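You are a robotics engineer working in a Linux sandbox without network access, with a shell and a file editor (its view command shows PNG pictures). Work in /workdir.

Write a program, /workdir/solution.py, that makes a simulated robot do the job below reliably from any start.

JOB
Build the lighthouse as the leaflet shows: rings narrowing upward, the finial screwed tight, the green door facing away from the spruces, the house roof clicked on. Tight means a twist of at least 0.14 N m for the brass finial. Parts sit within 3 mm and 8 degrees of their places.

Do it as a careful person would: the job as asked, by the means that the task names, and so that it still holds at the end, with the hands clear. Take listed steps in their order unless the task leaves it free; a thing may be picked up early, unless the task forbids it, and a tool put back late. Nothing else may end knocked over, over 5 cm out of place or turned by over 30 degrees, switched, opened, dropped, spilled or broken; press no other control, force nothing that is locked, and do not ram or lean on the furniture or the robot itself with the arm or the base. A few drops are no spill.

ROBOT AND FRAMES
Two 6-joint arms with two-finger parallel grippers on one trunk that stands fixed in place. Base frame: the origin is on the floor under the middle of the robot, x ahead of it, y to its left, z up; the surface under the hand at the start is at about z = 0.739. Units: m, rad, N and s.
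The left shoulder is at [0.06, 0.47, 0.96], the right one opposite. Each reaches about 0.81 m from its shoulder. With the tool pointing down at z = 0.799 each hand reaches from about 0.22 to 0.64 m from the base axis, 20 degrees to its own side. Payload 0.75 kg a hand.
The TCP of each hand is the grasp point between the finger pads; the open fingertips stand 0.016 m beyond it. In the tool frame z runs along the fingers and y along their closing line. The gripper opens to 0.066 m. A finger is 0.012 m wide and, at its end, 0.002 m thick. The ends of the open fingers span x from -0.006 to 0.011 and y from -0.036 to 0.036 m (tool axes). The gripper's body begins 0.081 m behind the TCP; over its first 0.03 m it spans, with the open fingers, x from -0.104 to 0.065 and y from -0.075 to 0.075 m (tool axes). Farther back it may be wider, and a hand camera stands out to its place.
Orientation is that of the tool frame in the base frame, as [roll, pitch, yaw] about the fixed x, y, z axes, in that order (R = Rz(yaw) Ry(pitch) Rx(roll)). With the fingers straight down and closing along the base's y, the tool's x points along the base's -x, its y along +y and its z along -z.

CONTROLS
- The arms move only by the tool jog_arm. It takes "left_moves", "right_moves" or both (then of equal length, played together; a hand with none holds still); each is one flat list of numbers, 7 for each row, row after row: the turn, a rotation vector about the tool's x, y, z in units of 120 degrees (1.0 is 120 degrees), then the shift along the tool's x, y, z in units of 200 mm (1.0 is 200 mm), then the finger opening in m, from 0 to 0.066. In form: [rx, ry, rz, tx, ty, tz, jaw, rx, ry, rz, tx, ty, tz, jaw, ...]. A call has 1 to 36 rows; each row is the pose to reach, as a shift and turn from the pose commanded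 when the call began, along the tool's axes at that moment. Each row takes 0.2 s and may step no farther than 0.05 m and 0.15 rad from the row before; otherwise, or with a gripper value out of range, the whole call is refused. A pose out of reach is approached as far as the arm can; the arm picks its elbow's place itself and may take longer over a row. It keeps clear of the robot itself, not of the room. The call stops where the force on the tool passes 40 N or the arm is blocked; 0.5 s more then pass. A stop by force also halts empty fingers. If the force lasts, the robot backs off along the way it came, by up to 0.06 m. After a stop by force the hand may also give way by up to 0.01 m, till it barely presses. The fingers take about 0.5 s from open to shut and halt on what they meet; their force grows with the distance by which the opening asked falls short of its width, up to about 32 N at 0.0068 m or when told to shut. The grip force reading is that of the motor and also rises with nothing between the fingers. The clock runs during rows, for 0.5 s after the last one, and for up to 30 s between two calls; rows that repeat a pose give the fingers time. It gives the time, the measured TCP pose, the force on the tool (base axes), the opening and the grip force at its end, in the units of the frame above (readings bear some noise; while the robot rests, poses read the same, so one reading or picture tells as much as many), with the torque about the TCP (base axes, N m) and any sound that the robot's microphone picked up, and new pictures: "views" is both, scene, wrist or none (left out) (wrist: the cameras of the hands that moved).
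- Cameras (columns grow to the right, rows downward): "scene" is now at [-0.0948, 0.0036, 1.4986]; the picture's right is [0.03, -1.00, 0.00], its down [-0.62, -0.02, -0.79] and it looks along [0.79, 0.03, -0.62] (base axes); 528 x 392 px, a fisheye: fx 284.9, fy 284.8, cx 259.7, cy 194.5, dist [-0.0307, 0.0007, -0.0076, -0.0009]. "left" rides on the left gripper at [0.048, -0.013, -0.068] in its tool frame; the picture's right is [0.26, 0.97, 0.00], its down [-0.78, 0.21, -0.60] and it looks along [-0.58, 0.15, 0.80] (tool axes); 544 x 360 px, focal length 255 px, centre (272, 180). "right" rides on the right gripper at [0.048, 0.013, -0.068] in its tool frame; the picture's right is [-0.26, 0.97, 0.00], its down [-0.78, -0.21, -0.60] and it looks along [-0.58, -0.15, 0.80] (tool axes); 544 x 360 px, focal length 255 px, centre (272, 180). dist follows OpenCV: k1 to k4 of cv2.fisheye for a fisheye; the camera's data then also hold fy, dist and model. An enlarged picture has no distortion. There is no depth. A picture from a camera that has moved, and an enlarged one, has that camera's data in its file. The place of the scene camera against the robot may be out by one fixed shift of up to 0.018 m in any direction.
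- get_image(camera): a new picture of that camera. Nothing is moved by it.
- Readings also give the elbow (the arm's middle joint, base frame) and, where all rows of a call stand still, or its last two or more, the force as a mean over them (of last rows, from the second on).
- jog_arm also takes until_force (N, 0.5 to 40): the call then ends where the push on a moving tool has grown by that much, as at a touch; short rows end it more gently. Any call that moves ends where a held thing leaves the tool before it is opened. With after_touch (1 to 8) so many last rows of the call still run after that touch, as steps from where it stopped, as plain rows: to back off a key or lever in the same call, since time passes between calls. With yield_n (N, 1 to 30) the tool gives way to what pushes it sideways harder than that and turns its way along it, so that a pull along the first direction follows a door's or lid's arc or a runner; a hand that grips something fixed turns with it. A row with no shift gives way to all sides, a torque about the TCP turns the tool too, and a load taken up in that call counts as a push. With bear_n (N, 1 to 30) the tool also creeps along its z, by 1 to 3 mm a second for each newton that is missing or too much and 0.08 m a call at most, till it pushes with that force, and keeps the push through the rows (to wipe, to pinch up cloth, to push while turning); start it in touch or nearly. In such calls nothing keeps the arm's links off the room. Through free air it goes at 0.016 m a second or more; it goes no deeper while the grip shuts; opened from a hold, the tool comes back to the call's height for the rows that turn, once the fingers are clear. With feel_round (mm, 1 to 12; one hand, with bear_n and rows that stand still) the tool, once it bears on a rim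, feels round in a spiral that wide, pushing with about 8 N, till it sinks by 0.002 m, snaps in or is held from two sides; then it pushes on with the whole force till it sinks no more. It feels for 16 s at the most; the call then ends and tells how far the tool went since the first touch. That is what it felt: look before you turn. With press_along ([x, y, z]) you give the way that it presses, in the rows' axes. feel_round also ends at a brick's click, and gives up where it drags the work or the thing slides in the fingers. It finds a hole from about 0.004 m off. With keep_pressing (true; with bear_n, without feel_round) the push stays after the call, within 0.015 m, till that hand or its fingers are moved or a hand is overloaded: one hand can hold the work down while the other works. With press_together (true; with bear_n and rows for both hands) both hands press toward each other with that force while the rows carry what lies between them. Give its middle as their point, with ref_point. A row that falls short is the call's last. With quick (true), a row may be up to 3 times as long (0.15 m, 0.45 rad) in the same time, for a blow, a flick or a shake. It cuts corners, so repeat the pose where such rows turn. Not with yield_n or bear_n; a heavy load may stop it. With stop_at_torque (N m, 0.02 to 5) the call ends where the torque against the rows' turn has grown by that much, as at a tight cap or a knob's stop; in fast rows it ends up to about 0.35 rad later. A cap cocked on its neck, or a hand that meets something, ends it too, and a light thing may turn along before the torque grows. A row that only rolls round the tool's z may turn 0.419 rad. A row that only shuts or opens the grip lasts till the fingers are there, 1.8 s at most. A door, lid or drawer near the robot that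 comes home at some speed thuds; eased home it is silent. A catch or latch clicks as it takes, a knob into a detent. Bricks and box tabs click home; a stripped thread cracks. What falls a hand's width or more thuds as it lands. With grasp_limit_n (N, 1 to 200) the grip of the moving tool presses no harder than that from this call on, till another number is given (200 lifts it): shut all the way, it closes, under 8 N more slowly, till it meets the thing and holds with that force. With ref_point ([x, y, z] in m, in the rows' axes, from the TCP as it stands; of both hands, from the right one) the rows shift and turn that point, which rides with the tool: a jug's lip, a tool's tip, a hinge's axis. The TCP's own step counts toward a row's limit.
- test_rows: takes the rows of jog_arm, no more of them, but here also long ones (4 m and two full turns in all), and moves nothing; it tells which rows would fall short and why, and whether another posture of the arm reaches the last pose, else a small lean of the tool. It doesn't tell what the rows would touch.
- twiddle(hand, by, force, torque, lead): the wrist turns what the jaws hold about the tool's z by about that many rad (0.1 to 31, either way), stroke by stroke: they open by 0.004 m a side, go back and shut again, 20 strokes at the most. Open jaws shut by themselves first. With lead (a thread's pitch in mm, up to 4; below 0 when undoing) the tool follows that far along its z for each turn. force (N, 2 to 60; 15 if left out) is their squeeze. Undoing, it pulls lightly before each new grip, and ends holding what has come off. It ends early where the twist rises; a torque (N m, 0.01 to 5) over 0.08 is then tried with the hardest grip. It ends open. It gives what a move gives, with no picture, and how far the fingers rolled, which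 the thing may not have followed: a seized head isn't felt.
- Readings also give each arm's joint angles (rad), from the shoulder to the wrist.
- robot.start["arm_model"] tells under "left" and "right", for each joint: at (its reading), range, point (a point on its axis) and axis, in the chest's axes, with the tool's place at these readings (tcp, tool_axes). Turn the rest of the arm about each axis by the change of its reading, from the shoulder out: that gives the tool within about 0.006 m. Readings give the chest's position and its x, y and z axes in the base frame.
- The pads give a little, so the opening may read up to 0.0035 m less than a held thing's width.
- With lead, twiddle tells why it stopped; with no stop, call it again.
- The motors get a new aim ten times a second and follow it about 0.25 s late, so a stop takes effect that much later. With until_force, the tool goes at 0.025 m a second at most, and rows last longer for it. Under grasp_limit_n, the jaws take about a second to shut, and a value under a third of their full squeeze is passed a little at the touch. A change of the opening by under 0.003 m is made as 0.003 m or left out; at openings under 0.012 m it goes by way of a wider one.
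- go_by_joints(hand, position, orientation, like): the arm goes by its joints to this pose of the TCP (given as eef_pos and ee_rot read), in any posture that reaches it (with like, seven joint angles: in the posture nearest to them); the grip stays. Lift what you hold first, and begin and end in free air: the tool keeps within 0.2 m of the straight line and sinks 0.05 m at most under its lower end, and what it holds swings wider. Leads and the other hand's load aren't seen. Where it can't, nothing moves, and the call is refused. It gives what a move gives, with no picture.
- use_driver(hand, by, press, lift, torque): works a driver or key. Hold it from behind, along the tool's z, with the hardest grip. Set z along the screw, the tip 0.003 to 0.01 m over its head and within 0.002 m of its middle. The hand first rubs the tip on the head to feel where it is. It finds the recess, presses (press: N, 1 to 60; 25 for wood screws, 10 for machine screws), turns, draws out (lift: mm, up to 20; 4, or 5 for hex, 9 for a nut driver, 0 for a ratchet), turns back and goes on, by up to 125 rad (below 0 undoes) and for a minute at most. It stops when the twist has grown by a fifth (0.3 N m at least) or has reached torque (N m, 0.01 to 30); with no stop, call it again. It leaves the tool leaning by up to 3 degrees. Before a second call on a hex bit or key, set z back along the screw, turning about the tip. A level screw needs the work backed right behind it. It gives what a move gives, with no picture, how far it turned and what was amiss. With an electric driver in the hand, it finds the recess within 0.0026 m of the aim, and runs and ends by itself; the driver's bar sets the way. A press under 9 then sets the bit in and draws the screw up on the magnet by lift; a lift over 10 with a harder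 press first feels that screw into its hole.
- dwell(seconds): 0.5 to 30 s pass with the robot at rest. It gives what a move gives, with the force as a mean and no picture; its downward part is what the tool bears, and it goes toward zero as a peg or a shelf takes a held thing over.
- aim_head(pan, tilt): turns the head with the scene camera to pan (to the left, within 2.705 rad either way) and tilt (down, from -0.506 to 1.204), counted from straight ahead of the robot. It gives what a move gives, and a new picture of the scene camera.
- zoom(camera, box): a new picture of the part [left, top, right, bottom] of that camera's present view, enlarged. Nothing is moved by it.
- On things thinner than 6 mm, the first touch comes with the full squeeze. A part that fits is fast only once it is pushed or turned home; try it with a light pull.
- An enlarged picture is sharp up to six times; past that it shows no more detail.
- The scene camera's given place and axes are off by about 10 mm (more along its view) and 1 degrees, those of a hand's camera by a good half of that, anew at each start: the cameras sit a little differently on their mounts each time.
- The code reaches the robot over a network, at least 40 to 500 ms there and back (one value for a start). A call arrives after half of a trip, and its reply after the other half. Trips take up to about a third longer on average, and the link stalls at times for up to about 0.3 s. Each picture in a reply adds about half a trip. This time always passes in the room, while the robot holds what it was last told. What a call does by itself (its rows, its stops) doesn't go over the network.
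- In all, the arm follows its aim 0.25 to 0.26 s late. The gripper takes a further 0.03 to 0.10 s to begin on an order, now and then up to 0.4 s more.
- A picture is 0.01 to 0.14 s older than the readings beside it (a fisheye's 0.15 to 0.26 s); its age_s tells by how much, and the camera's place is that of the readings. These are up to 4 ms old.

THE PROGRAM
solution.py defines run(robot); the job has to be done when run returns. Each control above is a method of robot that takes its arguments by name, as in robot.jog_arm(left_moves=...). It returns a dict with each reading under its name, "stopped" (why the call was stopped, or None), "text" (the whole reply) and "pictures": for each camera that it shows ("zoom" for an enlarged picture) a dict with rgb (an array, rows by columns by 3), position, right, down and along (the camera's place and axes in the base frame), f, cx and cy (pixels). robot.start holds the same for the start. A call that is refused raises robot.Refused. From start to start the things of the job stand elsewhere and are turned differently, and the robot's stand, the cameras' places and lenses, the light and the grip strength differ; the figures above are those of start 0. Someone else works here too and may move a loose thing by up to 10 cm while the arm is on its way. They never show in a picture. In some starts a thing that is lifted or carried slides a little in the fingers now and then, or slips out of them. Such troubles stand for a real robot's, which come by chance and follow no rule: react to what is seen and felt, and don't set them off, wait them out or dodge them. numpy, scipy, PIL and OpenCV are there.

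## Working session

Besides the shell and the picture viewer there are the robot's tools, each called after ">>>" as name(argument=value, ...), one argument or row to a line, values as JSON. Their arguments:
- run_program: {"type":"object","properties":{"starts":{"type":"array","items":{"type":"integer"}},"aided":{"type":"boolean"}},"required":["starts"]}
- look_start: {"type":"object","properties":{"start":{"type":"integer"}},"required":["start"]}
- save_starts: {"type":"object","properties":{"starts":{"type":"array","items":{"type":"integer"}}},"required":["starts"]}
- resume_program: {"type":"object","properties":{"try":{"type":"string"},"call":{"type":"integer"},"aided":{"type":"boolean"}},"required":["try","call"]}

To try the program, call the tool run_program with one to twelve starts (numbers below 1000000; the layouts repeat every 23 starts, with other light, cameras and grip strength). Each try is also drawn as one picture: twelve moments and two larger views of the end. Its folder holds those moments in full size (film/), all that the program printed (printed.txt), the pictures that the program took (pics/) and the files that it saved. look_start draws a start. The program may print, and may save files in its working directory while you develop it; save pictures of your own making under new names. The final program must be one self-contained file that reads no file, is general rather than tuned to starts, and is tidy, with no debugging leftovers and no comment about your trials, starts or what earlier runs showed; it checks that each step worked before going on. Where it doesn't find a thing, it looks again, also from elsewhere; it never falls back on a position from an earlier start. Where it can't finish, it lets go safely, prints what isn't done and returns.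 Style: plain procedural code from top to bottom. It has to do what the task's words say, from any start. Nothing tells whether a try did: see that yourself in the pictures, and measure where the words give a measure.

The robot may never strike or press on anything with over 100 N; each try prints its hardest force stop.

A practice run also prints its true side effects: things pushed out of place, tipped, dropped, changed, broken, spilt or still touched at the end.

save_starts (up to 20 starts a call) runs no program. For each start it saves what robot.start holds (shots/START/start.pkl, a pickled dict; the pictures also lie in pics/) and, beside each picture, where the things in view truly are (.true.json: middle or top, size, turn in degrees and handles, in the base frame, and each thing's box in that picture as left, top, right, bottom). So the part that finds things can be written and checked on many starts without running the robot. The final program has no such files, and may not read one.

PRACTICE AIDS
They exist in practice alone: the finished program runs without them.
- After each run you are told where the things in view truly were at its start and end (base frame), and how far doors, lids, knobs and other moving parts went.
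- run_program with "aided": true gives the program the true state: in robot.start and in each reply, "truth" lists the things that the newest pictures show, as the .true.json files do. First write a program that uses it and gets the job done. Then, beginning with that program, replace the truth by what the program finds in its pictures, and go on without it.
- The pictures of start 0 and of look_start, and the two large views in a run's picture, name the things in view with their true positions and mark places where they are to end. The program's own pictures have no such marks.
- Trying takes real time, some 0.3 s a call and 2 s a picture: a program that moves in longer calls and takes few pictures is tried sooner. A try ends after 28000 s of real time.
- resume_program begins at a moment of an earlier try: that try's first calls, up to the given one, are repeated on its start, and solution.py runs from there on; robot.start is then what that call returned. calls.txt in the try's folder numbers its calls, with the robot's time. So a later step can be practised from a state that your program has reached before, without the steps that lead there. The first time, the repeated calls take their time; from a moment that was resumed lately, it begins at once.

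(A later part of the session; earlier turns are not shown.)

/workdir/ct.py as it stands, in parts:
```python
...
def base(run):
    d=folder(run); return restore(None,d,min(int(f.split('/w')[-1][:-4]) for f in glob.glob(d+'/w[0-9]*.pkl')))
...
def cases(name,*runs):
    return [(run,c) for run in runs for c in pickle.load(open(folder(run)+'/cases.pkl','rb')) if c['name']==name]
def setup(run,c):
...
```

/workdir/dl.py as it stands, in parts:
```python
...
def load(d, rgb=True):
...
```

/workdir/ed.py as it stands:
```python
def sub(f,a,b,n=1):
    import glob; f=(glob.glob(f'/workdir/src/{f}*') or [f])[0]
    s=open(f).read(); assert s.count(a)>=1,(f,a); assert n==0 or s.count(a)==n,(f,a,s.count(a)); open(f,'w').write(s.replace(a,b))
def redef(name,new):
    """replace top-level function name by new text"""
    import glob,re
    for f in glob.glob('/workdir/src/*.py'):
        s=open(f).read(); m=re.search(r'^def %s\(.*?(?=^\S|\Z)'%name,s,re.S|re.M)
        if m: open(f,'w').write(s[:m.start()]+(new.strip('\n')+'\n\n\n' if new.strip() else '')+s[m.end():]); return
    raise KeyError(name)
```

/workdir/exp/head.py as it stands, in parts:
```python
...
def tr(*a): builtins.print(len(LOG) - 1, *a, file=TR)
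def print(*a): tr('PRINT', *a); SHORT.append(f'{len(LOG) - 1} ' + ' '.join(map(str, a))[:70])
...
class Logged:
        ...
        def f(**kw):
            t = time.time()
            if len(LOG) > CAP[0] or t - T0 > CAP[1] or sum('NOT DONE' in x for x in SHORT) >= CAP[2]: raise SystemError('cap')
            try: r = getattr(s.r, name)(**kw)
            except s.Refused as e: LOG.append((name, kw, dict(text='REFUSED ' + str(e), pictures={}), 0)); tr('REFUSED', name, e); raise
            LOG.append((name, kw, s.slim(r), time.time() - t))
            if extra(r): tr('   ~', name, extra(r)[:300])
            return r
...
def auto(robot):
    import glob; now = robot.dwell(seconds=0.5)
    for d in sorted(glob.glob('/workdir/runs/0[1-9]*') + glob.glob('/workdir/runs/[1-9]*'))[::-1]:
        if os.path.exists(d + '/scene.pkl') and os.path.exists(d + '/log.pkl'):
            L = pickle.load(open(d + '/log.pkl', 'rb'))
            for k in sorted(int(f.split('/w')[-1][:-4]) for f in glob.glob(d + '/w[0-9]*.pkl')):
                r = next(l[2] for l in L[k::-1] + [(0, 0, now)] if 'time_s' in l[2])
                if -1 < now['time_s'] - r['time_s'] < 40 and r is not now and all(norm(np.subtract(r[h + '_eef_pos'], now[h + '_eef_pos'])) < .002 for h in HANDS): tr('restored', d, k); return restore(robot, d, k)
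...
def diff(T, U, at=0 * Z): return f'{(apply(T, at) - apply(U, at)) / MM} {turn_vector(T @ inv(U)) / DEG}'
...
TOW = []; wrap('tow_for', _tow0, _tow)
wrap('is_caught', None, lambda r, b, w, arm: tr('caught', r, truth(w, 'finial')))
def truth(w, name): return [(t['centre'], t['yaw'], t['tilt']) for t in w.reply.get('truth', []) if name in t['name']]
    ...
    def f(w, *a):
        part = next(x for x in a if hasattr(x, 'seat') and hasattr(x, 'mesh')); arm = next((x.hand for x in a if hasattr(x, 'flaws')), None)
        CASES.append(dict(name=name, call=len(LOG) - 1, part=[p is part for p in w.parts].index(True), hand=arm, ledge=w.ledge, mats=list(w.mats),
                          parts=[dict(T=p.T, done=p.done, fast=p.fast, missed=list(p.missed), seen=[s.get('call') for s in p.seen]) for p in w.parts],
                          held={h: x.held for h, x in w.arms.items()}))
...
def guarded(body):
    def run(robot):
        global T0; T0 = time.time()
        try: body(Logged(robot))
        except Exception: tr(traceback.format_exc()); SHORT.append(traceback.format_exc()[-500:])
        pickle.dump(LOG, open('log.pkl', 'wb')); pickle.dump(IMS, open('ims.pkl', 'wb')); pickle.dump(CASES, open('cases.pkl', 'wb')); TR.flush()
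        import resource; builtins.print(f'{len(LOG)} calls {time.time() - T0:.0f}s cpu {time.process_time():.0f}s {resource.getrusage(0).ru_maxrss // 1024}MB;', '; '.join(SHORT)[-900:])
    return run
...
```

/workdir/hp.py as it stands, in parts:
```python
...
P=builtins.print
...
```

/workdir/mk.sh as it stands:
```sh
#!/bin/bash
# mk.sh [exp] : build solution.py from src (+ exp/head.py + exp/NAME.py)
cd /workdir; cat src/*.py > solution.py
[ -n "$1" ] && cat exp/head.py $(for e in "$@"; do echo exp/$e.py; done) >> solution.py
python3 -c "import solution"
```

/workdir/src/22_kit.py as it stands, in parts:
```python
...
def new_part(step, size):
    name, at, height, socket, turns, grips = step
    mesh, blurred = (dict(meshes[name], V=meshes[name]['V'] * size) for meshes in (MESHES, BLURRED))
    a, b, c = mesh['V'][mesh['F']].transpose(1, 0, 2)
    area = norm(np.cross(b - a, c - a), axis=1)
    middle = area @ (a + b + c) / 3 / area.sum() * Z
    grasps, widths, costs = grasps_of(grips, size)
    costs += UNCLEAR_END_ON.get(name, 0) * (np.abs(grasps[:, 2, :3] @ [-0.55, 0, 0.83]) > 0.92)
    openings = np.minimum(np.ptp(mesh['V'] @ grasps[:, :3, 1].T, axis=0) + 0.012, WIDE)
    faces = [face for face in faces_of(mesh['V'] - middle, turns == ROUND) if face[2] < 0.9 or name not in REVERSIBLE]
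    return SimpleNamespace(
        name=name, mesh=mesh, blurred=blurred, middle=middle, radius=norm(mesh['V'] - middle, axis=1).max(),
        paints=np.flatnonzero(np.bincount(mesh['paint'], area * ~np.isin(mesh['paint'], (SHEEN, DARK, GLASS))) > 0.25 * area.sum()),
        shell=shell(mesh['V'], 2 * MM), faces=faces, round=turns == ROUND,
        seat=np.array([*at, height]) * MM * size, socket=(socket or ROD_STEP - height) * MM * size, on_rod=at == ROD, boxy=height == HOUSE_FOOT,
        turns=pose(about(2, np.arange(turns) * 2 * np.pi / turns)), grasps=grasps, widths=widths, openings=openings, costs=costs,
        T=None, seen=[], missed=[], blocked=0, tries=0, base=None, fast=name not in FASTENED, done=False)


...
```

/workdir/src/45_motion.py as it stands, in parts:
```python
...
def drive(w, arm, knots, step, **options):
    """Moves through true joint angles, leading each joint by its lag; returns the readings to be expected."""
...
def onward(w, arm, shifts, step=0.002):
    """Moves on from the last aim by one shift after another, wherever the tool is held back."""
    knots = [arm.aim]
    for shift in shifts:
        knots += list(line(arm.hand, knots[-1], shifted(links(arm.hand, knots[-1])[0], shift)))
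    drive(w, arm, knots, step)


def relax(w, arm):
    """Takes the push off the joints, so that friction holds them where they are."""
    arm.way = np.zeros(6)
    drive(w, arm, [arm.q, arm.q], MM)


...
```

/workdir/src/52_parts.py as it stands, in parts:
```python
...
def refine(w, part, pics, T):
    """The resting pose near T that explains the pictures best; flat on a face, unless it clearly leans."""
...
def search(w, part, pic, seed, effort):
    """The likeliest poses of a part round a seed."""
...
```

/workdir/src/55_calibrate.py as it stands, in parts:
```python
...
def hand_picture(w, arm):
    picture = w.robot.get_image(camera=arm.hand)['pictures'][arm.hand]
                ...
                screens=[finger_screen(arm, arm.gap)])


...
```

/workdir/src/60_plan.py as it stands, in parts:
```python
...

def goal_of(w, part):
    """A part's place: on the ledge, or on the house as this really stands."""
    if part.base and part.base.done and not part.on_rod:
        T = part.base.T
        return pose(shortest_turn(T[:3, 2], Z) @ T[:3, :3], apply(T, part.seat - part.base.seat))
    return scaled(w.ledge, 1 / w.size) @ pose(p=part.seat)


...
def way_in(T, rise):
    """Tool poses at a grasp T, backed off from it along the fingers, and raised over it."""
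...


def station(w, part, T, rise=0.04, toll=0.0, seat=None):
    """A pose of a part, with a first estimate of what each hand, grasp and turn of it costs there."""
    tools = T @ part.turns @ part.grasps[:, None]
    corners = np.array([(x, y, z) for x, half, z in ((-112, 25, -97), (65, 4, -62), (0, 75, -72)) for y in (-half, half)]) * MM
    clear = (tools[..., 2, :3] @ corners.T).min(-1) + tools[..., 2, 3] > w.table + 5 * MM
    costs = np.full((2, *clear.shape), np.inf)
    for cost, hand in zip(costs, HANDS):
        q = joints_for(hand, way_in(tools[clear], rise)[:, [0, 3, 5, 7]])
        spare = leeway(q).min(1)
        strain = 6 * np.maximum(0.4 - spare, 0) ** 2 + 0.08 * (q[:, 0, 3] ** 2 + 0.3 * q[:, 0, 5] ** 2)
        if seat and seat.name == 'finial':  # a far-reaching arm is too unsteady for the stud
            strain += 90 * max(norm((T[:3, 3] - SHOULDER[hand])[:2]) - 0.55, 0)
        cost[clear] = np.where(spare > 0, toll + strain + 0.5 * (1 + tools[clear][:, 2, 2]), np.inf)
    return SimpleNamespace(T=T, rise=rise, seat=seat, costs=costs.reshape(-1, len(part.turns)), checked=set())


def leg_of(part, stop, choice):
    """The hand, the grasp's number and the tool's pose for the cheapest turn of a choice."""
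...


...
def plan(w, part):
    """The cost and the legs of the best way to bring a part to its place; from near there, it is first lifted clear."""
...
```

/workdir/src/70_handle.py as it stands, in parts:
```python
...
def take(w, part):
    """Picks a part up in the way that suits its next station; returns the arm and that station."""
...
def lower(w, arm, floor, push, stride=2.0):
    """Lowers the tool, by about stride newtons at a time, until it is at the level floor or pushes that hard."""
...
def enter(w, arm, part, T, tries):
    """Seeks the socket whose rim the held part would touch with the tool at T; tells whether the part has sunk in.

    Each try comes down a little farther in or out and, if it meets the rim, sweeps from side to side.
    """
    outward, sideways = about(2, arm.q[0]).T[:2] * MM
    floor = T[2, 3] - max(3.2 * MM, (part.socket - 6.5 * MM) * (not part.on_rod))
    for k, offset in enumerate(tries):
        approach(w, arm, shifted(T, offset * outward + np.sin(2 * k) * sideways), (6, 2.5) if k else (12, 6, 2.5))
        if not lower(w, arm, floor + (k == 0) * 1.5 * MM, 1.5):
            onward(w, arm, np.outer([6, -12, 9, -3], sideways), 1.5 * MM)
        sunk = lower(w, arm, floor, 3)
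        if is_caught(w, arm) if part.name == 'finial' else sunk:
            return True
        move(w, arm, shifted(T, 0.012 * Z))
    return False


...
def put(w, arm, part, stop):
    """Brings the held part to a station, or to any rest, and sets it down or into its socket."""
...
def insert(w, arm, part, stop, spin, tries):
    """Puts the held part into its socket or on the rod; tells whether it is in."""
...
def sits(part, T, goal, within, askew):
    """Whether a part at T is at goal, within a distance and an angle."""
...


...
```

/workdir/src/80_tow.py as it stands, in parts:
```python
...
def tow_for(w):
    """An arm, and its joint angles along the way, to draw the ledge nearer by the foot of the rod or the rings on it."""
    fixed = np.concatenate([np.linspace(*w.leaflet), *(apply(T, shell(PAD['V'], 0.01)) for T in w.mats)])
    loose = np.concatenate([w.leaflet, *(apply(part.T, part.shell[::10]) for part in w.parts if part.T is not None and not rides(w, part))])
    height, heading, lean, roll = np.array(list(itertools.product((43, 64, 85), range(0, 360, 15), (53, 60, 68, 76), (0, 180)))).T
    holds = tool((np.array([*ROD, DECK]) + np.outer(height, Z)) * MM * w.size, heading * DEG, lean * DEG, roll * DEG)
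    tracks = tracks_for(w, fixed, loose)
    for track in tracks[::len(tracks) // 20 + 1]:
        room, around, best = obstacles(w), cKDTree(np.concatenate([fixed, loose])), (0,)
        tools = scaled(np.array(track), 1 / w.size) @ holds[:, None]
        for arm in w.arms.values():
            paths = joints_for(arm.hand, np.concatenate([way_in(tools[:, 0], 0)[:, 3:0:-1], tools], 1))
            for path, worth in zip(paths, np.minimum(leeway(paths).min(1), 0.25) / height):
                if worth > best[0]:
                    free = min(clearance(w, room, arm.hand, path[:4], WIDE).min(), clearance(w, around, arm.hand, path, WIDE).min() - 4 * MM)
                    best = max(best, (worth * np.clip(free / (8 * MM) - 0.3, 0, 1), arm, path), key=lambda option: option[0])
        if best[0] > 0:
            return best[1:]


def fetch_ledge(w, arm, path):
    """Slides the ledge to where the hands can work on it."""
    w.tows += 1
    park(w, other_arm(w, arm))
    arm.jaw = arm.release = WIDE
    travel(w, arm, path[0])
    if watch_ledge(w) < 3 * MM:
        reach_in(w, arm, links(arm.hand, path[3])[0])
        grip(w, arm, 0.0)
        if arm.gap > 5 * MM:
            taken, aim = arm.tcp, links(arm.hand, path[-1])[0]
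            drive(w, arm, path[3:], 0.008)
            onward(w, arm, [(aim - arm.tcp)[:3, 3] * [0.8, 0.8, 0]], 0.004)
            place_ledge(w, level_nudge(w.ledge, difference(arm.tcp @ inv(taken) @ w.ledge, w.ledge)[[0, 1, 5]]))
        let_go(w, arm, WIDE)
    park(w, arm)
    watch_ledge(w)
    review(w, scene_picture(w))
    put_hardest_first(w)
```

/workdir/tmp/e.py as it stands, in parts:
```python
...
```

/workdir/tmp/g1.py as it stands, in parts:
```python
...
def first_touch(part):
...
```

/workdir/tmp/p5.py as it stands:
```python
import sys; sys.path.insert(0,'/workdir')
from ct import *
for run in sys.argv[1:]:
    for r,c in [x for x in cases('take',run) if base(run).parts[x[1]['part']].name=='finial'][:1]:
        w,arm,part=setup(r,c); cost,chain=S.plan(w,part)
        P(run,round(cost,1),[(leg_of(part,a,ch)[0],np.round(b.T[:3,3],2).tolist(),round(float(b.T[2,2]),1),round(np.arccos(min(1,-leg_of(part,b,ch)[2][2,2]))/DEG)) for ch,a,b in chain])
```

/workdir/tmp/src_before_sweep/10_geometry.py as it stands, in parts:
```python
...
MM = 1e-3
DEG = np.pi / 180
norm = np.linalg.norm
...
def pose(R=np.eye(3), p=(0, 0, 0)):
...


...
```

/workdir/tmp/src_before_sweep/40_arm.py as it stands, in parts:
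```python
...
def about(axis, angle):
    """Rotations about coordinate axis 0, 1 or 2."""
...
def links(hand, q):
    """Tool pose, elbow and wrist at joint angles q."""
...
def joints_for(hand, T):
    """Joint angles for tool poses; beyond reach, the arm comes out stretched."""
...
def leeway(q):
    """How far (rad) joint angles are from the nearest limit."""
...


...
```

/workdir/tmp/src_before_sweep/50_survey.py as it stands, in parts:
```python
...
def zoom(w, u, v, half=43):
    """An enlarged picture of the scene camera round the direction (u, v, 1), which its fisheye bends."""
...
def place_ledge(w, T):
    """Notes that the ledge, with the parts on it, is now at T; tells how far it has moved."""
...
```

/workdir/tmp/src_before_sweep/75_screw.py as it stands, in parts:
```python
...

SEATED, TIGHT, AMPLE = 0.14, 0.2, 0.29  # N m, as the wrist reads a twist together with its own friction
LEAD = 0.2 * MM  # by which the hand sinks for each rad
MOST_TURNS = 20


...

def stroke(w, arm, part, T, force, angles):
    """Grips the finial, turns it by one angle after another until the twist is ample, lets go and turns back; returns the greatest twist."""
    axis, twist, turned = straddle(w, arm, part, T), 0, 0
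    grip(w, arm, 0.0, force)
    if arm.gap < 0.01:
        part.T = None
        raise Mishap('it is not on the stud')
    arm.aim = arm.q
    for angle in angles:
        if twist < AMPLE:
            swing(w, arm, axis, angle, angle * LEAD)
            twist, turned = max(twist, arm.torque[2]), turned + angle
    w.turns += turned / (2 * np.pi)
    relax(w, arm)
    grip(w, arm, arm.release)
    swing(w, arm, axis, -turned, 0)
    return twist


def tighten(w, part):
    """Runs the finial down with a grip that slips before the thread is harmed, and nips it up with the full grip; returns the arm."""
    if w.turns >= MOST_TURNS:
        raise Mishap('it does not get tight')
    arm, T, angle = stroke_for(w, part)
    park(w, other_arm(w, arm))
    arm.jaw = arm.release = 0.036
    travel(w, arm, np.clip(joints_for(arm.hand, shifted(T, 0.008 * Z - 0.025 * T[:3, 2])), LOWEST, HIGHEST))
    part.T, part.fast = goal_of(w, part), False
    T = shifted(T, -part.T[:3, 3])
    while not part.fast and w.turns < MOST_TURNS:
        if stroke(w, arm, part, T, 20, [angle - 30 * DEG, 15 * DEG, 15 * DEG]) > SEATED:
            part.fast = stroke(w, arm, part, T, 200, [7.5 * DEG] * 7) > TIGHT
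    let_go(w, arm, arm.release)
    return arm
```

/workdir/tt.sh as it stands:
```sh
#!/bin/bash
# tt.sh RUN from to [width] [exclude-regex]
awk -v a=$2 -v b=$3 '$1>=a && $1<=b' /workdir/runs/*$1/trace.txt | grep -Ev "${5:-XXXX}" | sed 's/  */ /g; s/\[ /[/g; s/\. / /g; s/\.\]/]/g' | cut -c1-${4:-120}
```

```bash
cd /workdir && cp -r src tmp/src_031 && python3 - <<'E'
from ed import *
# bell post: reluctant to grasps that meet a wider portion first
sub('60_plan','''def goal_of(w, part):''','''def first_touch(V, grasps):
    """The openings at which the closing fingers first meet any of the corners V."""
    x, y, z = np.einsum('gij,gni->jgn', grasps[:, :3, :3], V - grasps[:, None, :3, 3]) / MM
    back = 16 - z
    between = (back > 0) & (x > -1.3 - 0.34 * back) & (x < 8.9 + 0.2 * back)
    return 2 * MM * ((np.abs(y) - 0.087 * back) * between).max(1)


def goal_of(w, part):''')
sub('22_kit','''    openings = np.minimum(''','''    if name == 'bell post':  # held by the bell's rim alone, it dangles
        costs += np.clip(4 * ((first_touch(mesh['V'], grasps) - widths) / MM - 1.75), 0, 3)
    openings = np.minimum(''')
# finial caught
sub('70_handle',"if is_caught(w, arm) if","if is_caught(w, arm, floor) if")
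redef('is_caught','''
def is_caught(w, arm, floor):
    """Whether the held part stays put when the hand tugs it to either side; if it has some play, it must also sink to floor."""
    sideways, places = about(2, arm.q[0])[:, 1], []
    relax(w, arm)
    for shift in (5, -10, 10, -5):
        onward(w, arm, [shift * MM * sideways], 0.003)
        places.append(arm.tcp[:3, 3] @ sideways)
    return np.ptp(places) < 2.5 * MM or np.ptp(places) < 6 * MM and lower(w, arm, floor, 3)
''')
sub('exp/head.py',"lambda r, b, w, arm: tr('caught'","lambda r, b, w, arm, *a: tr('caught'")
# strokes
sub('75_screw',"MOST_TURNS = 20\n","FREE_TURNS, MOST_TURNS = 4.5, 20\n")
sub('75_screw','''def stroke(w, arm, part, T, force, angles):
    """Grips the finial, turns it by one angle after another until the twist is ample, lets go and turns back; returns the greatest twist."""
''','''def stroke(w, arm, part, T, force, angles, enough):
    """Grips the finial, turns it by one angle after another, lets go and turns back; returns the greatest twist.

    The turning ends early at enough twist, or when the fingers roll off to one side of a finial that no longer follows.
    """
''')
sub('75_screw',"        if twist < AMPLE:\n","        if twist <= enough and norm((arm.tcp - links(arm.hand, arm.aim)[0])[:2, 3]) < 3.5 * MM:\n")
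sub('75_screw','''        if stroke(w, arm, part, T, 20, [angle - 30 * DEG, 15 * DEG, 15 * DEG]) > SEATED:
            part.fast = stroke(w, arm, part, T, 200, [7.5 * DEG] * 7) > TIGHT
''','''        angles = [angle - 30 * DEG, 15 * DEG, 15 * DEG] if w.turns < FREE_TURNS else [30 * DEG] * int(angle / (30 * DEG) + 0.1)
        if stroke(w, arm, part, T, 20, angles, SEATED) > SEATED:
            part.fast = stroke(w, arm, part, T, 200, [7.5 * DEG] * 7, AMPLE) > TIGHT
''')
sub('75_screw',"0.14, 0.2, 0.29","0.14, 0.2, 0.285")
# tow
sub('80_tow',"heading * DEG, lean * DEG, roll * DEG)\n","heading * DEG, lean * DEG, roll * DEG)\n    holds = holds @ pose(p=np.array([-3, 0, 8]) * MM)\n")
sub('80_tow','''        if arm.gap > 5 * MM:
            taken, aim = arm.tcp, links(arm.hand, path[-1])[0]
            drive(w, arm, path[3:], 0.008)
            onward(w, arm, [(aim - arm.tcp)[:3, 3] * [0.8, 0.8, 0]], 0.004)
            place_ledge(''','''        if arm.gap > 2 * MM:
            taken, aim = arm.tcp, links(arm.hand, path[-1])[0]
            try:
                drive(w, arm, path[3:], 0.008)
                onward(w, arm, [(aim - arm.tcp)[:3, 3] * [0.8, 0.8, 0]], 0.004)
            finally:
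                place_ledge(''')
E
./mk.sh
grep -h "swing [0-9]" runs/027_start24/trace.txt runs/021_start1*/trace.txt runs/03[01]*/trace.txt | python3 -c "
import sys,re,numpy as np
a=[np.hypot(*map(float,re.search(r'\[(.*?)\]',l)[1].split()[:2])) for l in sys.stdin]
print(np.histogram(a,[0,1,2,2.5,3,3.5,4,5,20])[0])"
sed -i "s/=='finial'/==os.environ.get('PART','finial')/; s/^import sys;/import sys,os;/" tmp/p5.py; sed -i "s/(leg_of(part,a,ch)\[0\],/(leg_of(part,a,ch)[0],int(leg_of(part,a,ch)[1]\/\/528),int(leg_of(part,a,ch)[1]%6),/" tmp/p5.py; PART="bell post" python3 tmp/p5.py 031_start42 031_start36 031_start35 031_start39 031_start38 030_start41 030_start43 027_start26 027_start33 027_start24 020_start6 020_start9 020_start4 020_start2 019_start5 019_start3 2>&1 | tail -20
```

```text
[239  91  10   6   3   1   4   6]
Traceback (most recent call last):
  File "/workdir/tmp/p5.py", line 4, in <module>
    for r,c in [x for x in cases('take',run) if base(run).parts[x[1]['part']].name==os.environ.get('PART','finial')][:1]:
                                                ~~~~^^^^^
  File "/workdir/ct.py", line 21, in base
    d=folder(run); return restore(None,d,min(int(f.split('/w')[-1][:-4]) for f in glob.glob(d+'/w[0-9]*.pkl')))
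                          ^^^^^^^
NameError: name 'restore' is not defined
```

```bash
cd /workdir && ./mk.sh full; PART="bell post" python3 tmp/p5.py 031_start42 031_start36 031_start35 031_start39 031_start38 030_start41 030_start43 027_start26 027_start33 027_start24 020_start6 020_start9 020_start4 020_start2 019_start5 019_start3 2>&1 | tail -20
```

```text
031_start42 1.9 [('right', 0, 5, [0.46, -0.01, 0.75], 1.0, 37)]
031_start36 1.3 [('right', 0, 1, [0.3, 0.02, 0.74], 1.0, 22)]
031_start35 1.7 [('right', 0, 1, [0.4, -0.15, 0.74], 1.0, 38)]
031_start39 1.6 [('right', 0, 5, [0.44, -0.11, 0.75], 1.0, 38)]
031_start38 1.2 [('right', 0, 1, [0.35, -0.09, 0.76], 1.0, 23)]
030_start41 0.9 [('right', 0, 1, [0.31, -0.0, 0.74], 1.0, 15)]
030_start43 0.7 [('right', 0, 1, [0.34, 0.0, 0.76], 1.0, 8)]
027_start26 1.7 [('right', 0, 5, [0.33, -0.01, 0.75], 1.0, 37)]
027_start33 1.6 [('right', 0, 1, [0.36, -0.04, 0.74], 1.0, 0)]
027_start24 2.9 [('right', 0, 5, [0.37, 0.12, 0.75], 1.0, 52)]
020_start6 1.6 [('right', 0, 5, [0.43, -0.1, 0.76], 1.0, 37)]
020_start9 1.7 [('right', 0, 5, [0.35, -0.01, 0.75], 1.0, 37)]
020_start4 1.3 [('right', 0, 1, [0.37, -0.08, 0.76], 1.0, 22)]
020_start2 2.2 [('right', 0, 5, [0.32, 0.0, 0.75], 1.0, 45)]
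019_start5 1.4 [('right', 0, 1, [0.37, -0.09, 0.74], 1.0, 8)]
019_start3 1.8 [('right', 0, 5, [0.33, -0.01, 0.75], 1.0, 37)]
```

```bash
cd /workdir && python3 - <<'E'
from ed import *
redef('first_touch','')
sub('22_kit','''    if name == 'bell post':  # held by the bell's rim alone, it dangles
        costs += np.clip(4 * ((first_touch(mesh['V'], grasps) - widths) / MM - 1.75), 0, 3)
''','''    if name == 'bell post':  # at a middling lean, the fingers' edges catch the bell's rim and cock it
        costs += 3 * (np.abs(grasps[:, 2, 2] + 0.77) < 0.12)
''')
E
./mk.sh full; PART="bell post" python3 tmp/p5.py 031_start42 031_start36 031_start35 031_start39 031_start38 030_start41 027_start26 027_start24 020_start6 020_start9 020_start4 020_start2 019_start3 2>&1 | tail -20
cat > exp/bell2.py <<'E'
def body(robot):
    w = auto(robot); part = next(p for p in w.parts if p.name == 'bell post')
    def state(arm):
        r = robot.get_image(camera=arm.hand); s = {t['name']: t for t in r['truth']}; b = s.get('fog bell'); led = s['granite ledge']
        return b and (np.round((about(2, -led['yaw'] * DEG) @ (np.array(b['centre']) - led['centre'])) / MM).tolist(), round(b['yaw']), b['tilt'])
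    for k in range(14):
        arm, stop = take(w, part); put(w, arm, part, stop)
        a = state(arm); robot.dwell(seconds=2); b = state(arm); tr('CYC', k, a, b)
        if a != b: break
run = guarded(body)
E
./mk.sh bell2
```

```text
031_start42 2.2 [('right', 0, 1, [0.46, -0.01, 0.75], 1.0, 22)]
031_start36 1.1 [('right', 0, 1, [0.3, 0.02, 0.74], 1.0, 22)]
031_start35 2.2 [('right', 0, 1, [0.4, -0.15, 0.74], 1.0, 53)]
031_start39 2.6 [('right', 0, 3, [0.44, -0.11, 0.75], 1.0, 53)]
031_start38 1.2 [('right', 0, 1, [0.35, -0.09, 0.76], 1.0, 23)]
030_start41 0.9 [('right', 0, 1, [0.31, -0.0, 0.74], 1.0, 15)]
027_start26 2.1 [('right', 0, 5, [0.33, -0.01, 0.75], 1.0, 22)]
027_start24 2.9 [('right', 0, 5, [0.37, 0.12, 0.75], 1.0, 52)]
020_start6 1.4 [('right', 0, 1, [0.43, -0.1, 0.76], 1.0, 22)]
020_start9 2.7 [('right', 0, 3, [0.35, -0.01, 0.75], 1.0, 52)]
020_start4 1.3 [('right', 0, 1, [0.37, -0.08, 0.76], 1.0, 22)]
020_start2 2.3 [('right', 0, 1, [0.32, 0.0, 0.75], 1.0, 53)]
019_start3 1.8 [('right', 0, 1, [0.33, -0.01, 0.75], 1.0, 22)]
```

```bash
cd /workdir && sed -i 's/        if a != b: break/        if a != b or not a or np.hypot(a[0][0] + 60.7, a[0][1] + 54.5) > 3: break/' exp/bell2.py && ./mk.sh bell2 && tail -3 solution.py
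```

```text
        a = state(arm); robot.dwell(seconds=2); b = state(arm); tr('CYC', k, a, b)
        if a != b or not a or np.hypot(a[0][0] + 60.7, a[0][1] + 54.5) > 3: break
run = guarded(body)
```

>>> resume_program(
  try="031_start42",
  call=168,
  aided=true,
)

```text
start 42: the program ran to its end; ended at 458 s after 32 calls; force stops 0; side effects: none; picture: runs/041_start42/film.png
truly, at the start (base frame, m): granite ledge middle [0.523, -0.04, 0.85], turned -174.0 degrees; tower plinth middle [0.422, 0.166, 0.762], turned -111.0 degrees; large red ring middle [0.548, 0.265, 0.768], turned -88.0 degrees; large white ring middle [0.393, 0.405, 0.751], turned 11.0 degrees; medium red ring middle [0.599, 0.107, 0.751], turned 152.0 degrees; medium white ring middle [0.453, 0.269, 0.768], turned -54.0 degrees; small red ring middle [0.607, 0.345, 0.768], turned 102.0 degrees; small white ring middle [0.511, 0.17, 0.768], turned -176.0 degrees; railed gallery middle [0.545, 0.345, 0.768], turned -88.0 degrees; amber lens middle [0.38, -0.253, 0.752], turned 73.0 degrees; lantern window middle [0.424, -0.342, 0.754], turned -45.0 degrees; lantern dome middle [0.612, 0.226, 0.768], turned 154.0 degrees; keeper house middle [0.547, -0.249, 0.775], turned 20.0 degrees; brick chimney middle [0.453, -0.285, 0.774], turned -106.0 degrees; oil shed middle [0.633, -0.46, 0.759], turned 13.0 degrees; toy spruce middle [0.598, -0.185, 0.776], turned 25.0 degrees
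truly, at the end (base frame, m): granite ledge middle [0.39, -0.014, 0.85], turned 138.0 degrees; tower plinth middle [0.422, 0.166, 0.762], turned -111.0 degrees; large red ring middle [0.548, 0.265, 0.768], turned -88.0 degrees; large white ring middle [0.393, 0.405, 0.751], turned 11.0 degrees; medium red ring middle [0.599, 0.107, 0.751], turned 152.0 degrees; medium white ring middle [0.453, 0.269, 0.768], turned -54.0 degrees; small red ring middle [0.607, 0.345, 0.768], turned 102.0 degrees; small white ring middle [0.511, 0.17, 0.768], turned -176.0 degrees; railed gallery middle [0.545, 0.345, 0.768], turned -88.0 degrees; amber lens middle [0.38, -0.253, 0.752], turned 73.0 degrees; lantern dome middle [0.612, 0.226, 0.768], turned 154.0 degrees; keeper house middle [0.547, -0.249, 0.775], turned 20.0 degrees; oil shed middle [0.633, -0.46, 0.759], turned 13.0 degrees; toy spruce middle [0.598, -0.185, 0.776], turned 25.0 degrees; toy spruce middle [0.667, -0.345, 0.782], turned -88.0 degrees; fog bell middle [0.304, 0.033, 0.779], turned 121.0 degrees
33 calls 87s cpu 10s 227MB;
```

```bash
cd /workdir && ./tt.sh 041_start42 0 40 170
```

```text
1 restored /workdir/runs/031_start42 168
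1 plan bell post 2.2 g0.1r-23>-22G0
3 inspect [-3.4 2.2 2.5] [-0 0 1.5] 0.82 tilt 0
3 plan bell post 2.2 g0.1r-22>-22G0
10 grip 0.0 () gap 15.6 off [0 -0.7 0.3] F [-7.1 -0.8 1.2]
11 on 15.0 [702.9 -415.5 786.5] lag -4.1 F [4.4 0.3 -2.4]
12 on 25.0 [701.4 -415.9 809.4] lag -6.1 F [1.8 0.5 -1.6]
14 inhand [0.1 0.2 -0.3] [-0.7 -0.3 0.3] 0.77
14 seat [-0.3 -0 0.7] [0 0 -0] [(204, 0.92)]
16 inhand [0.1 0 -0.3] [-0 -0.4 0 ] 0.77
16 seat [0.1 -0 0.5] [-0 -0 0] [(218, 0.9)]
16 enter q [1.19, 0.65, 1.47, -0.23, 0.68, 0.5] give 1.15
19 appr [0.1 -1.1 2.4] aim [0 0] rot [-0.2 0.1 -0 ] F [-0.5 0.6 1.1]
20 on -2.3 [0.3 -1.4 0.4] lag 0.2 F [0.4 0.1 0.8]
21 on -2.3 [0.4 -1.3 -0.8] lag 1.3 F [-0.2 -0.4 2.1]
22 on -2.3 [-0.5 -0.8 -4.8] lag -0.4 F [-0.4 -0.7 2.2]
23 on -2.3 [-0.2 -0.8 -8.1] lag -1.5 F [-0.5 1 1.7]
24 on -4.5 [-0.1 -0.5 -11 ] lag 0.2 F [-0.8 -0.2 2.9]
25 on -4.5 [0.1 -0.3 -11.1] lag 4.6 F [-4.4 -5.7 9.7]
26 inhand [0.1 -0 0 ] [0.1 0.7 -0.1] 0.78
26 sits True [0 -0.4 0.4] [-0.7 0.2 0.4]
26 let go [0.1 -0.3 4.6] rot [-0 -0.2 0.4] F [-4.4 -5.7 9.7] M [-0.16, 0.09, -0.07] roll -0.048 gap 15.6 grip 33.1
28 grip 0.04892693920780879 () gap 48.6 off [-0.9 -0.4 -0.8] F [-0.7 -2.8 0.4]
32 CYC 0 None None
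```

View /workdir/runs/041_start42/film.png

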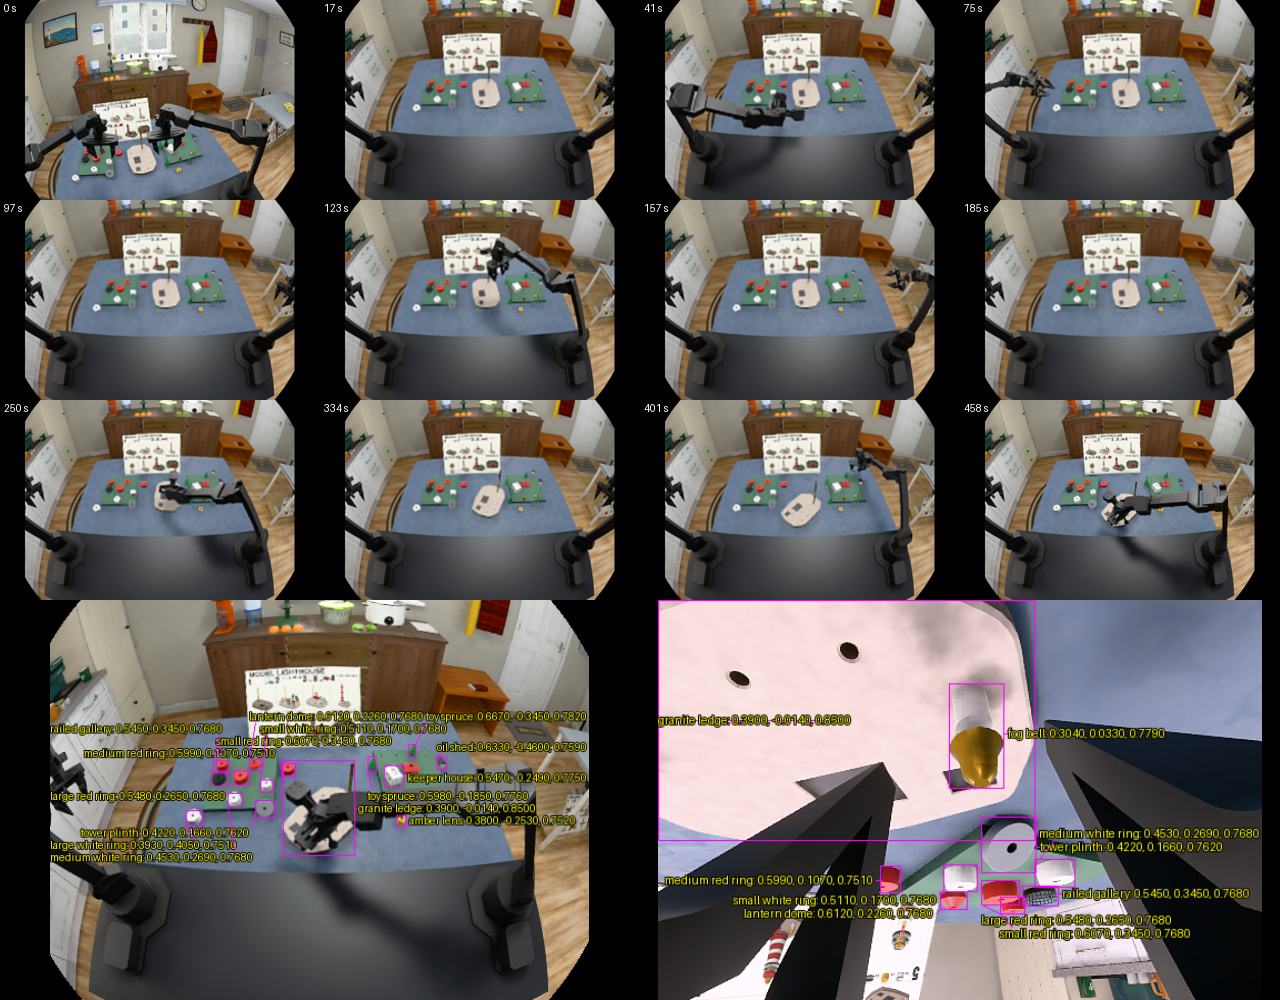

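```bash
cd /workdir && python3 - <<'E'
import pickle
L=pickle.load(open('runs/041_start42/log.pkl','rb'))
for k,l in enumerate(L):
    t=l[2].get('truth') or []
    if l[2]['pictures']: print(k,l[0],[(x['name'],x['centre'],x['yaw'],x['tilt']) for x in t if x['name'] in('granite ledge','fog bell')])
E
```

```text
0 start [('granite ledge', [0.39, -0.014, 0.85], 138.0, 0)]
3 get_image [('granite ledge', [0.39, -0.014, 0.85], 138.0, 0)]
14 get_image [('granite ledge', [0.39, -0.014, 0.85], 138.0, 0)]
16 get_image [('granite ledge', [0.39, -0.014, 0.85], 138.0, 0)]
26 get_image [('granite ledge', [0.39, -0.014, 0.85], 138.0, 0)]
30 get_image [('granite ledge', [0.39, -0.014, 0.85], 138.0, 0)]
32 get_image [('granite ledge', [0.39, -0.014, 0.85], 138.0, 0)]
```

```bash
cd /workdir && cat src/40_arm.py | sed -n 1,71p | grep -n -A6 "LOWEST\b.*=\|def leeway" | head -30; cat > tmp/p6.py <<'E'
import sys,os; sys.path.insert(0,'/workdir')
from ct import *
for run in sys.argv[1:]:
    for r,c in [x for x in cases('take',run) if base(run).parts[x[1]['part']].name=='bell post'][:1]:
        w,arm,part=setup(r,c); cost,chain=S.plan(w,part)
        for ch,a,b in chain:
            h,k,T=leg_of(part,b,ch); q=joints_for(h,way_in(T,b.rise)); q0=joints_for(h,way_in(leg_of(part,a,ch)[2],a.rise))
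            P(run,round(cost,1),h,k%6,round(np.arccos(min(1,-T[2,2]))/DEG),np.round(q[0],2).tolist(),round(leeway(q).min(),2),round(leeway(q0).min(),2))
E
python3 tmp/p6.py 031_start42 027_start26 019_start3 020_start6 031_start35
```

```text
9:LOWEST = np.array([-2.9, -1.7, 0.55, -2.9, 0.22, -2.9])
10-HIGHEST = np.array([2.9, 1.2, 2.7, 2.9, 2.1, 2.9])
11-WIDE = 0.066
12-
13-
14-def about(axis, angle):
15-    """Rotations about coordinate axis 0, 1 or 2."""
--
53:def leeway(q):
54-    """How far (rad) joint angles are from the nearest limit."""
55-    return np.minimum(q - LOWEST, HIGHEST - q).min(-1)
56-
57-
58-def jacobian(hand, q, point=(0, 0, 0)):
59-    """How a point of the tool moves with each joint."""
031_start42 2.2 right 1 22 [0.98, 1.18, 0.57, -0.4, 1.36, 1.52] 0.0 0.15
027_start26 2.1 right 5 22 [1.19, 0.83, 1.28, -0.46, 1.03, -1.46] 0.37 0.06
019_start3 1.8 right 1 22 [0.96, 0.7, 1.55, 0.4, 0.61, -0.91] 0.39 0.0
020_start6 1.4 right 1 22 [0.68, 0.66, 1.57, 0.44, 0.67, -1.07] 0.45 0.12
031_start35 2.2 right 1 53 [0.39, 0.82, 1.61, 1.03, 1.16, -2.35] 0.38 0.14
```

```bash
cd /workdir && python3 - <<'E'
from ed import *
sub('60_plan',"strain = 6 * np.maximum(0.4 - spare, 0) ** 2 + 0.08","strain = 6 * np.maximum(0.4 - spare, 0) ** 2 + 20 * np.maximum(0.08 - spare, 0) + 0.08")
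sub('exp/bell2.py',"robot.get_image(camera=arm.hand)","robot.zoom(camera=arm.hand, box=[192, 10, 352, 150])")
E
./mk.sh bell2; python3 tmp/p6.py 031_start42 027_start26 019_start3 020_start6 031_start35
```

```text
031_start42 3.7 right 1 22 [0.99, 1.17, 0.59, -0.4, 1.35, -1.6] 0.02 0.15
027_start26 2.5 right 5 22 [1.19, 0.83, 1.28, -0.46, 1.03, -1.46] 0.37 0.06
019_start3 2.6 right 5 22 [1.2, 0.84, 1.26, -0.46, 1.04, -1.45] 0.36 0.05
020_start6 1.4 right 1 22 [0.68, 0.66, 1.57, 0.44, 0.67, -1.07] 0.45 0.12
031_start35 2.2 right 1 53 [0.39, 0.82, 1.61, 1.03, 1.16, -2.35] 0.38 0.14
```

>>> resume_program(
  try="031_start42",
  call=168,
  aided=true,
)

```text
start 42: the program ran to its end; ended at 501 s after 50 calls; force stops 0; side effects: none; picture: runs/042_start42/film.png
truly, at the start (base frame, m): granite ledge middle [0.523, -0.04, 0.85], turned -174.0 degrees; tower plinth middle [0.422, 0.166, 0.762], turned -111.0 degrees; large red ring middle [0.548, 0.265, 0.768], turned -88.0 degrees; large white ring middle [0.393, 0.405, 0.751], turned 11.0 degrees; medium red ring middle [0.599, 0.107, 0.751], turned 152.0 degrees; medium white ring middle [0.453, 0.269, 0.768], turned -54.0 degrees; small red ring middle [0.607, 0.345, 0.768], turned 102.0 degrees; small white ring middle [0.511, 0.17, 0.768], turned -176.0 degrees; railed gallery middle [0.545, 0.345, 0.768], turned -88.0 degrees; amber lens middle [0.38, -0.253, 0.752], turned 73.0 degrees; lantern window middle [0.424, -0.342, 0.754], turned -45.0 degrees; lantern dome middle [0.612, 0.226, 0.768], turned 154.0 degrees; keeper house middle [0.547, -0.249, 0.775], turned 20.0 degrees; brick chimney middle [0.453, -0.285, 0.774], turned -106.0 degrees; oil shed middle [0.633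, -0.46, 0.759], turned 13.0 degrees; toy spruce middle [0.598, -0.185, 0.776], turned 25.0 degrees
truly, at the end (base frame, m): granite ledge middle [0.384, -0.017, 0.852], turned 140.0 degrees; tower plinth middle [0.422, 0.166, 0.762], turned -111.0 degrees; large red ring middle [0.548, 0.265, 0.768], turned -88.0 degrees; large white ring middle [0.393, 0.405, 0.751], turned 11.0 degrees; medium red ring middle [0.599, 0.107, 0.751], turned 152.0 degrees; medium white ring middle [0.453, 0.269, 0.768], turned -54.0 degrees; small red ring middle [0.607, 0.345, 0.768], turned 102.0 degrees; small white ring middle [0.511, 0.17, 0.768], turned -176.0 degrees; railed gallery middle [0.545, 0.345, 0.768], turned -88.0 degrees; lantern dome middle [0.612, 0.226, 0.768], turned 154.0 degrees; keeper house middle [0.547, -0.249, 0.775], turned 20.0 degrees; oil shed middle [0.633, -0.46, 0.759], turned 13.0 degrees; toy spruce middle [0.598, -0.185, 0.776], turned 25.0 degrees; toy spruce middle [0.435, -0.189, 0.776], turned -57.0 degrees; toy spruce middle [0.667, -0.345, 0.782], turned -88.0 degrees; fog bell middle [0.493, -0.016, 0.77], turned -1.0 degrees
51 calls 145s cpu 13s 227MB;
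```

```bash
cd /workdir && ./tt.sh 042_start42 0 60 150 | grep -v "seat\|  on" | cut -c1-150
```

```text
1 restored /workdir/runs/031_start42 168
1 plan bell post 3.7 g0.1r23>22G0
4 inspect [-2.9 2.2 1.2] [0 -0 8.5] 0.68 tilt 0
4 plan bell post 3.5 g0.4r-53>-52G0
6 inspect [-0.5 -0.5 1 ] [-0 0 4.1] 0.87 tilt 0
6 plan bell post 3.1 g0.3r-53>-52G0
12 grip 0.0 () gap 13.9 off [-0.1 0.3 -0.5] F [-3.3 0.2 1.4]
13 on 15.0 [697.8 -420.5 785.7] lag -7.5 F [6.2 -0.5 -3.9]
14 on 25.0 [697.5 -420.5 810.7] lag -7.5 F [5.8 -1 -2.1]
16 inhand [-2.5 -0.1 1.2] [0.3 1.9 -0.4] 0.73
18 inhand [-0.1 0.1 0 ] [0.1 1.2 -0.2] 0.73
18 enter q [1.1, 0.85, 1.37, -1.28, 0.81, 1.94] give 1.32
21 appr [0.7 0.5 3.8] aim [0 0] rot [0.2 -0.3 0.1] F [-1.9 -2.7 1 ]
22 on -2.7 [0.3 0.4 0.1] lag 0.2 F [-1.3 -3 0.5]
23 on -2.6 [0 0.6 -1.9] lag 0.9 F [-1.8 -5.5 2.4]
24 on -2.6 [1.2 1 -1.9] lag 3.6 F [-3.6 -7.2 6.7]
25 on 0.0 [2.5 0.5 -1.8] lag 3.6 F [0.9 -1.4 2.2]
26 on -2.7 [2.8 0.5 -2 ] lag 6.1 F [-2.9 -5.9 7.3]
29 appr [0.1 0.6 2.4] aim [-0.4 1.1] rot [0.1 -0.1 -0.1] F [-2 -4.4 1.5]
30 on -2.7 [-0.8 1.8 -0.4] lag -0.2 F [-1.8 -4.4 2.2]
31 on -2.7 [-0.5 2.3 -0.4] lag 2.4 F [-1.3 -2.5 2.1]
32 on -2.7 [-0.1 2.9 -0.2] lag 5.3 F [-3.3 -6.4 5.8]
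33 on 0.0 [0.3 3.2 -0.4] lag 5.1 F [-2.6 -2.4 4 ]
34 on -2.7 [1.2 3.9 -0.5] lag 7.7 F [-3 -4.6 6.4]
37 appr [2.1 -1.3 3.8] aim [0.3 -1.1] rot [0.1 -0.1 0 ] F [-2.2 -4.6 2 ]
38 on -2.7 [1.7 -1.7 -0.8] lag -0.7 F [-2.9 -3.8 1.3]
39 on -2.6 [2.2 -1.4 -1.8] lag 1.0 F [-0.9 -2.7 2.6]
40 on -2.7 [2.3 -1.1 -4.1] lag 1.3 F [-1.5 -2.5 1.2]
41 on -2.7 [2.4 -0.8 -7.1] lag 1.0 F [-1 -3.5 2 ]
42 on -5.3 [2.4 -0.5 -9.3] lag 4.1 F [-5.3 -6.9 5.8]
43 on -5.3 [2.5 0.3 -9.8] lag 9.0 F [-13.4 -13.5 14 ]
44 inhand [-0.4 0 0.1] [0.1 6 0 ] 0.63
44 sits True [2.9 0.3 2.2] [-0.7 5.3 -0.1]
44 let go [2.2 1.4 9 ] rot [-0.3 -0.7 -0.1] F [-13.4 -13.5 14 ] M [-0.28, -0.07, -0.02] roll 0.225 gap 13.9 grip 32.0
46 grip 0.04892693920780879 () gap 49.0 off [0.1 -0.1 -0.5] F [-0.9 -1.2 0.5]
50 CYC 0 None None
```

```bash
cd /workdir; python3 - <<'E'
from ed import *
sub('22_kit','''    if name == 'bell post':  # at a middling lean, the fingers' edges catch the bell's rim and cock it
        costs += 3 * (np.abs(grasps[:, 2, 2] + 0.77) < 0.12)
''','''    if name == 'bell post':  # leaning fingers let it cock in its hole
        costs += 5 * (grasps[:, 2, 2] > -0.9)
''')
E
cat > exp/bell2.py <<'E'
def body(robot):
    w = auto(robot); part = next(p for p in w.parts if p.name == 'bell post')
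    sp = [p for p in w.parts if p.name == 'spruce']; other = max(sp, key=lambda p: p.seat[1]); part.seat, other.seat = other.seat, part.seat
    for k in range(16):
        arm, stop = take(w, part); put(w, arm, part, stop)
        robot.dwell(seconds=2); f = refine(w, part, [hand_picture(w, arm)], part.T); led = [(t['name'], t['centre'], t['yaw'], t['tilt']) for t in LOG[-1][2]['truth'] if t['name'] in ('granite ledge', 'fog bell')]
        tr('CYC', k, diff(f.T, part.T, part.middle), f'{f.support:.2f}', led)
        if f.support < 0.5 or not sits(part, f.T, part.T, 4 * MM, 8 * DEG) or norm(np.subtract(led[0][1], [0.39, -0.014, 0.85])) > 0.0025: break
run = guarded(body)
E
./mk.sh bell2
```

```text
(no output)
```

>>> resume_program(
  try="031_start42",
  call=168,
  aided=true,
)

```text
start 42: the program ran to its end; ended at 964 s after 296 calls; force stops 0; side effects: none; picture: runs/043_start42/film.png
truly, at the start (base frame, m): granite ledge middle [0.523, -0.04, 0.85], turned -174.0 degrees; tower plinth middle [0.422, 0.166, 0.762], turned -111.0 degrees; large red ring middle [0.548, 0.265, 0.768], turned -88.0 degrees; large white ring middle [0.393, 0.405, 0.751], turned 11.0 degrees; medium red ring middle [0.599, 0.107, 0.751], turned 152.0 degrees; medium white ring middle [0.453, 0.269, 0.768], turned -54.0 degrees; small red ring middle [0.607, 0.345, 0.768], turned 102.0 degrees; small white ring middle [0.511, 0.17, 0.768], turned -176.0 degrees; railed gallery middle [0.545, 0.345, 0.768], turned -88.0 degrees; amber lens middle [0.38, -0.253, 0.752], turned 73.0 degrees; lantern window middle [0.424, -0.342, 0.754], turned -45.0 degrees; lantern dome middle [0.612, 0.226, 0.768], turned 154.0 degrees; keeper house middle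 [0.547, -0.249, 0.775], turned 20.0 degrees; brick chimney middle [0.453, -0.285, 0.774], turned -106.0 degrees; oil shed middle [0.633, -0.46, 0.759], turned 13.0 degrees; toy spruce middle [0.598, -0.185, 0.776], turned 25.0 degrees
truly, at the end (base frame, m): granite ledge middle [0.39, -0.014, 0.85], turned 138.0 degrees; tower plinth middle [0.422, 0.166, 0.762], turned -111.0 degrees; large red ring middle [0.548, 0.265, 0.768], turned -88.0 degrees; large white ring middle [0.393, 0.405, 0.751], turned 11.0 degrees; medium red ring middle [0.599, 0.107, 0.751], turned 152.0 degrees; medium white ring middle [0.453, 0.269, 0.768], turned -54.0 degrees; small red ring middle [0.607, 0.345, 0.768], turned 102.0 degrees; small white ring middle [0.511, 0.17, 0.768], turned -176.0 degrees; railed gallery middle [0.545, 0.345, 0.768], turned -88.0 degrees; amber lens middle [0.38, -0.253, 0.752], turned 73.0 degrees; lantern window middle [0.424, -0.342, 0.754], turned -45.0 degrees; lantern dome middle [0.612, 0.226, 0.768], turned 154.0 degrees; oil shed middle [0.633, -0.46, 0.759], turned 13.0 degrees; toy spruce middle [0.435, -0.189, 0.776], turned -57.0 degrees; toy spruce middle [0.667, -0.345, 0.782], turned -88.0 degrees; fog bell middle [0.399, 0.028, 0.769], turned -77.0 degrees
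297 calls 533s cpu 93s 232MB;
```

```bash
cd /workdir && ./tt.sh 043_start42 0 400 170 | grep "CYC\|let go\|sits True\|plan" | awk '/plan/{p=$NF;next} /let go/{sub(/.* F /,"F "); sub(/ M .*gap/," gap"); l=$0; s=last; next} /sits/{last=$0; sub(/.*sits True/,"",last); next} {sub(/\[\(.*/,""); print p, s, l, "=>", $0}' | cut -c1-170
```

```text
g0.1r-22>-22G0  [-0.4 -0.3 0.6] [-0.3 0.3 -0.3] F [-5 -3.5 6.2] gap 15.0 grip 33.3 => 52 CYC 0 [-0.1 0 1.2] [-0 0 14] 0.78 
g0.1r0>0G0  [0.3 -0.6 1.2] [0.2 -0.1 0.1] F [-0.8 -0.8 6.4] gap 15.0 grip 33.1 => 82 CYC 1 [0.2 -0.2 0.5] [-0 -0 0.7] 0.82 
g0.1r0>0G0  [-0.8 -0.4 1 ] [-0.3 -0.3 -0.1] F [-3.6 -6 9.7] gap 15.0 grip 32.9 => 113 CYC 2 [-0.5 0.2 0.5] [-0 -0 -5.5] 0.81 
g0.1r0>0G0  [-0.1 -0.3 1 ] [0.1 -0.1 0 ] F [-0.3 -0.4 6.1] gap 15.0 grip 33.0 => 143 CYC 3 [-0 0.3 0.8] [-0 -0 3] 0.87 
g0.1r0>0G0  [-0.2 -0.3 1.3] [-1.2 0 0.3] F [-2.8 -3.1 9.9] gap 14.6 grip 32.9 => 190 CYC 4 [0.2 0.4 0.2] [0 -0 8] 0.86 
g0.1r0>0G0  [-0.2 -0.1 1.2] [0.1 -0.1 0.2] F [-2.8 -3.8 6.9] gap 15.0 grip 33.2 => 220 CYC 5 [0.1 0.5 0.7] [-0 -0 0.7] 0.86 
g0.1r0>0G0  [0 -0.4 0.9] [0.1 -0.1 0.2] F [-2.8 -4.4 8.9] gap 15.0 grip 32.7 => 251 CYC 6 [-0.2 0.1 0.8] [-0 -0 -9.2] 0.82 
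g0.1r0>0G0  [0.1 0.7 1.6] [-2.7 -0.1 0.1] F [-1.1 -0.9 12.2] gap 15.0 grip 33.5 => 296 CYC 7 [1 2.3 7 ] [45.7 171.7 24.9] 0.07 
```

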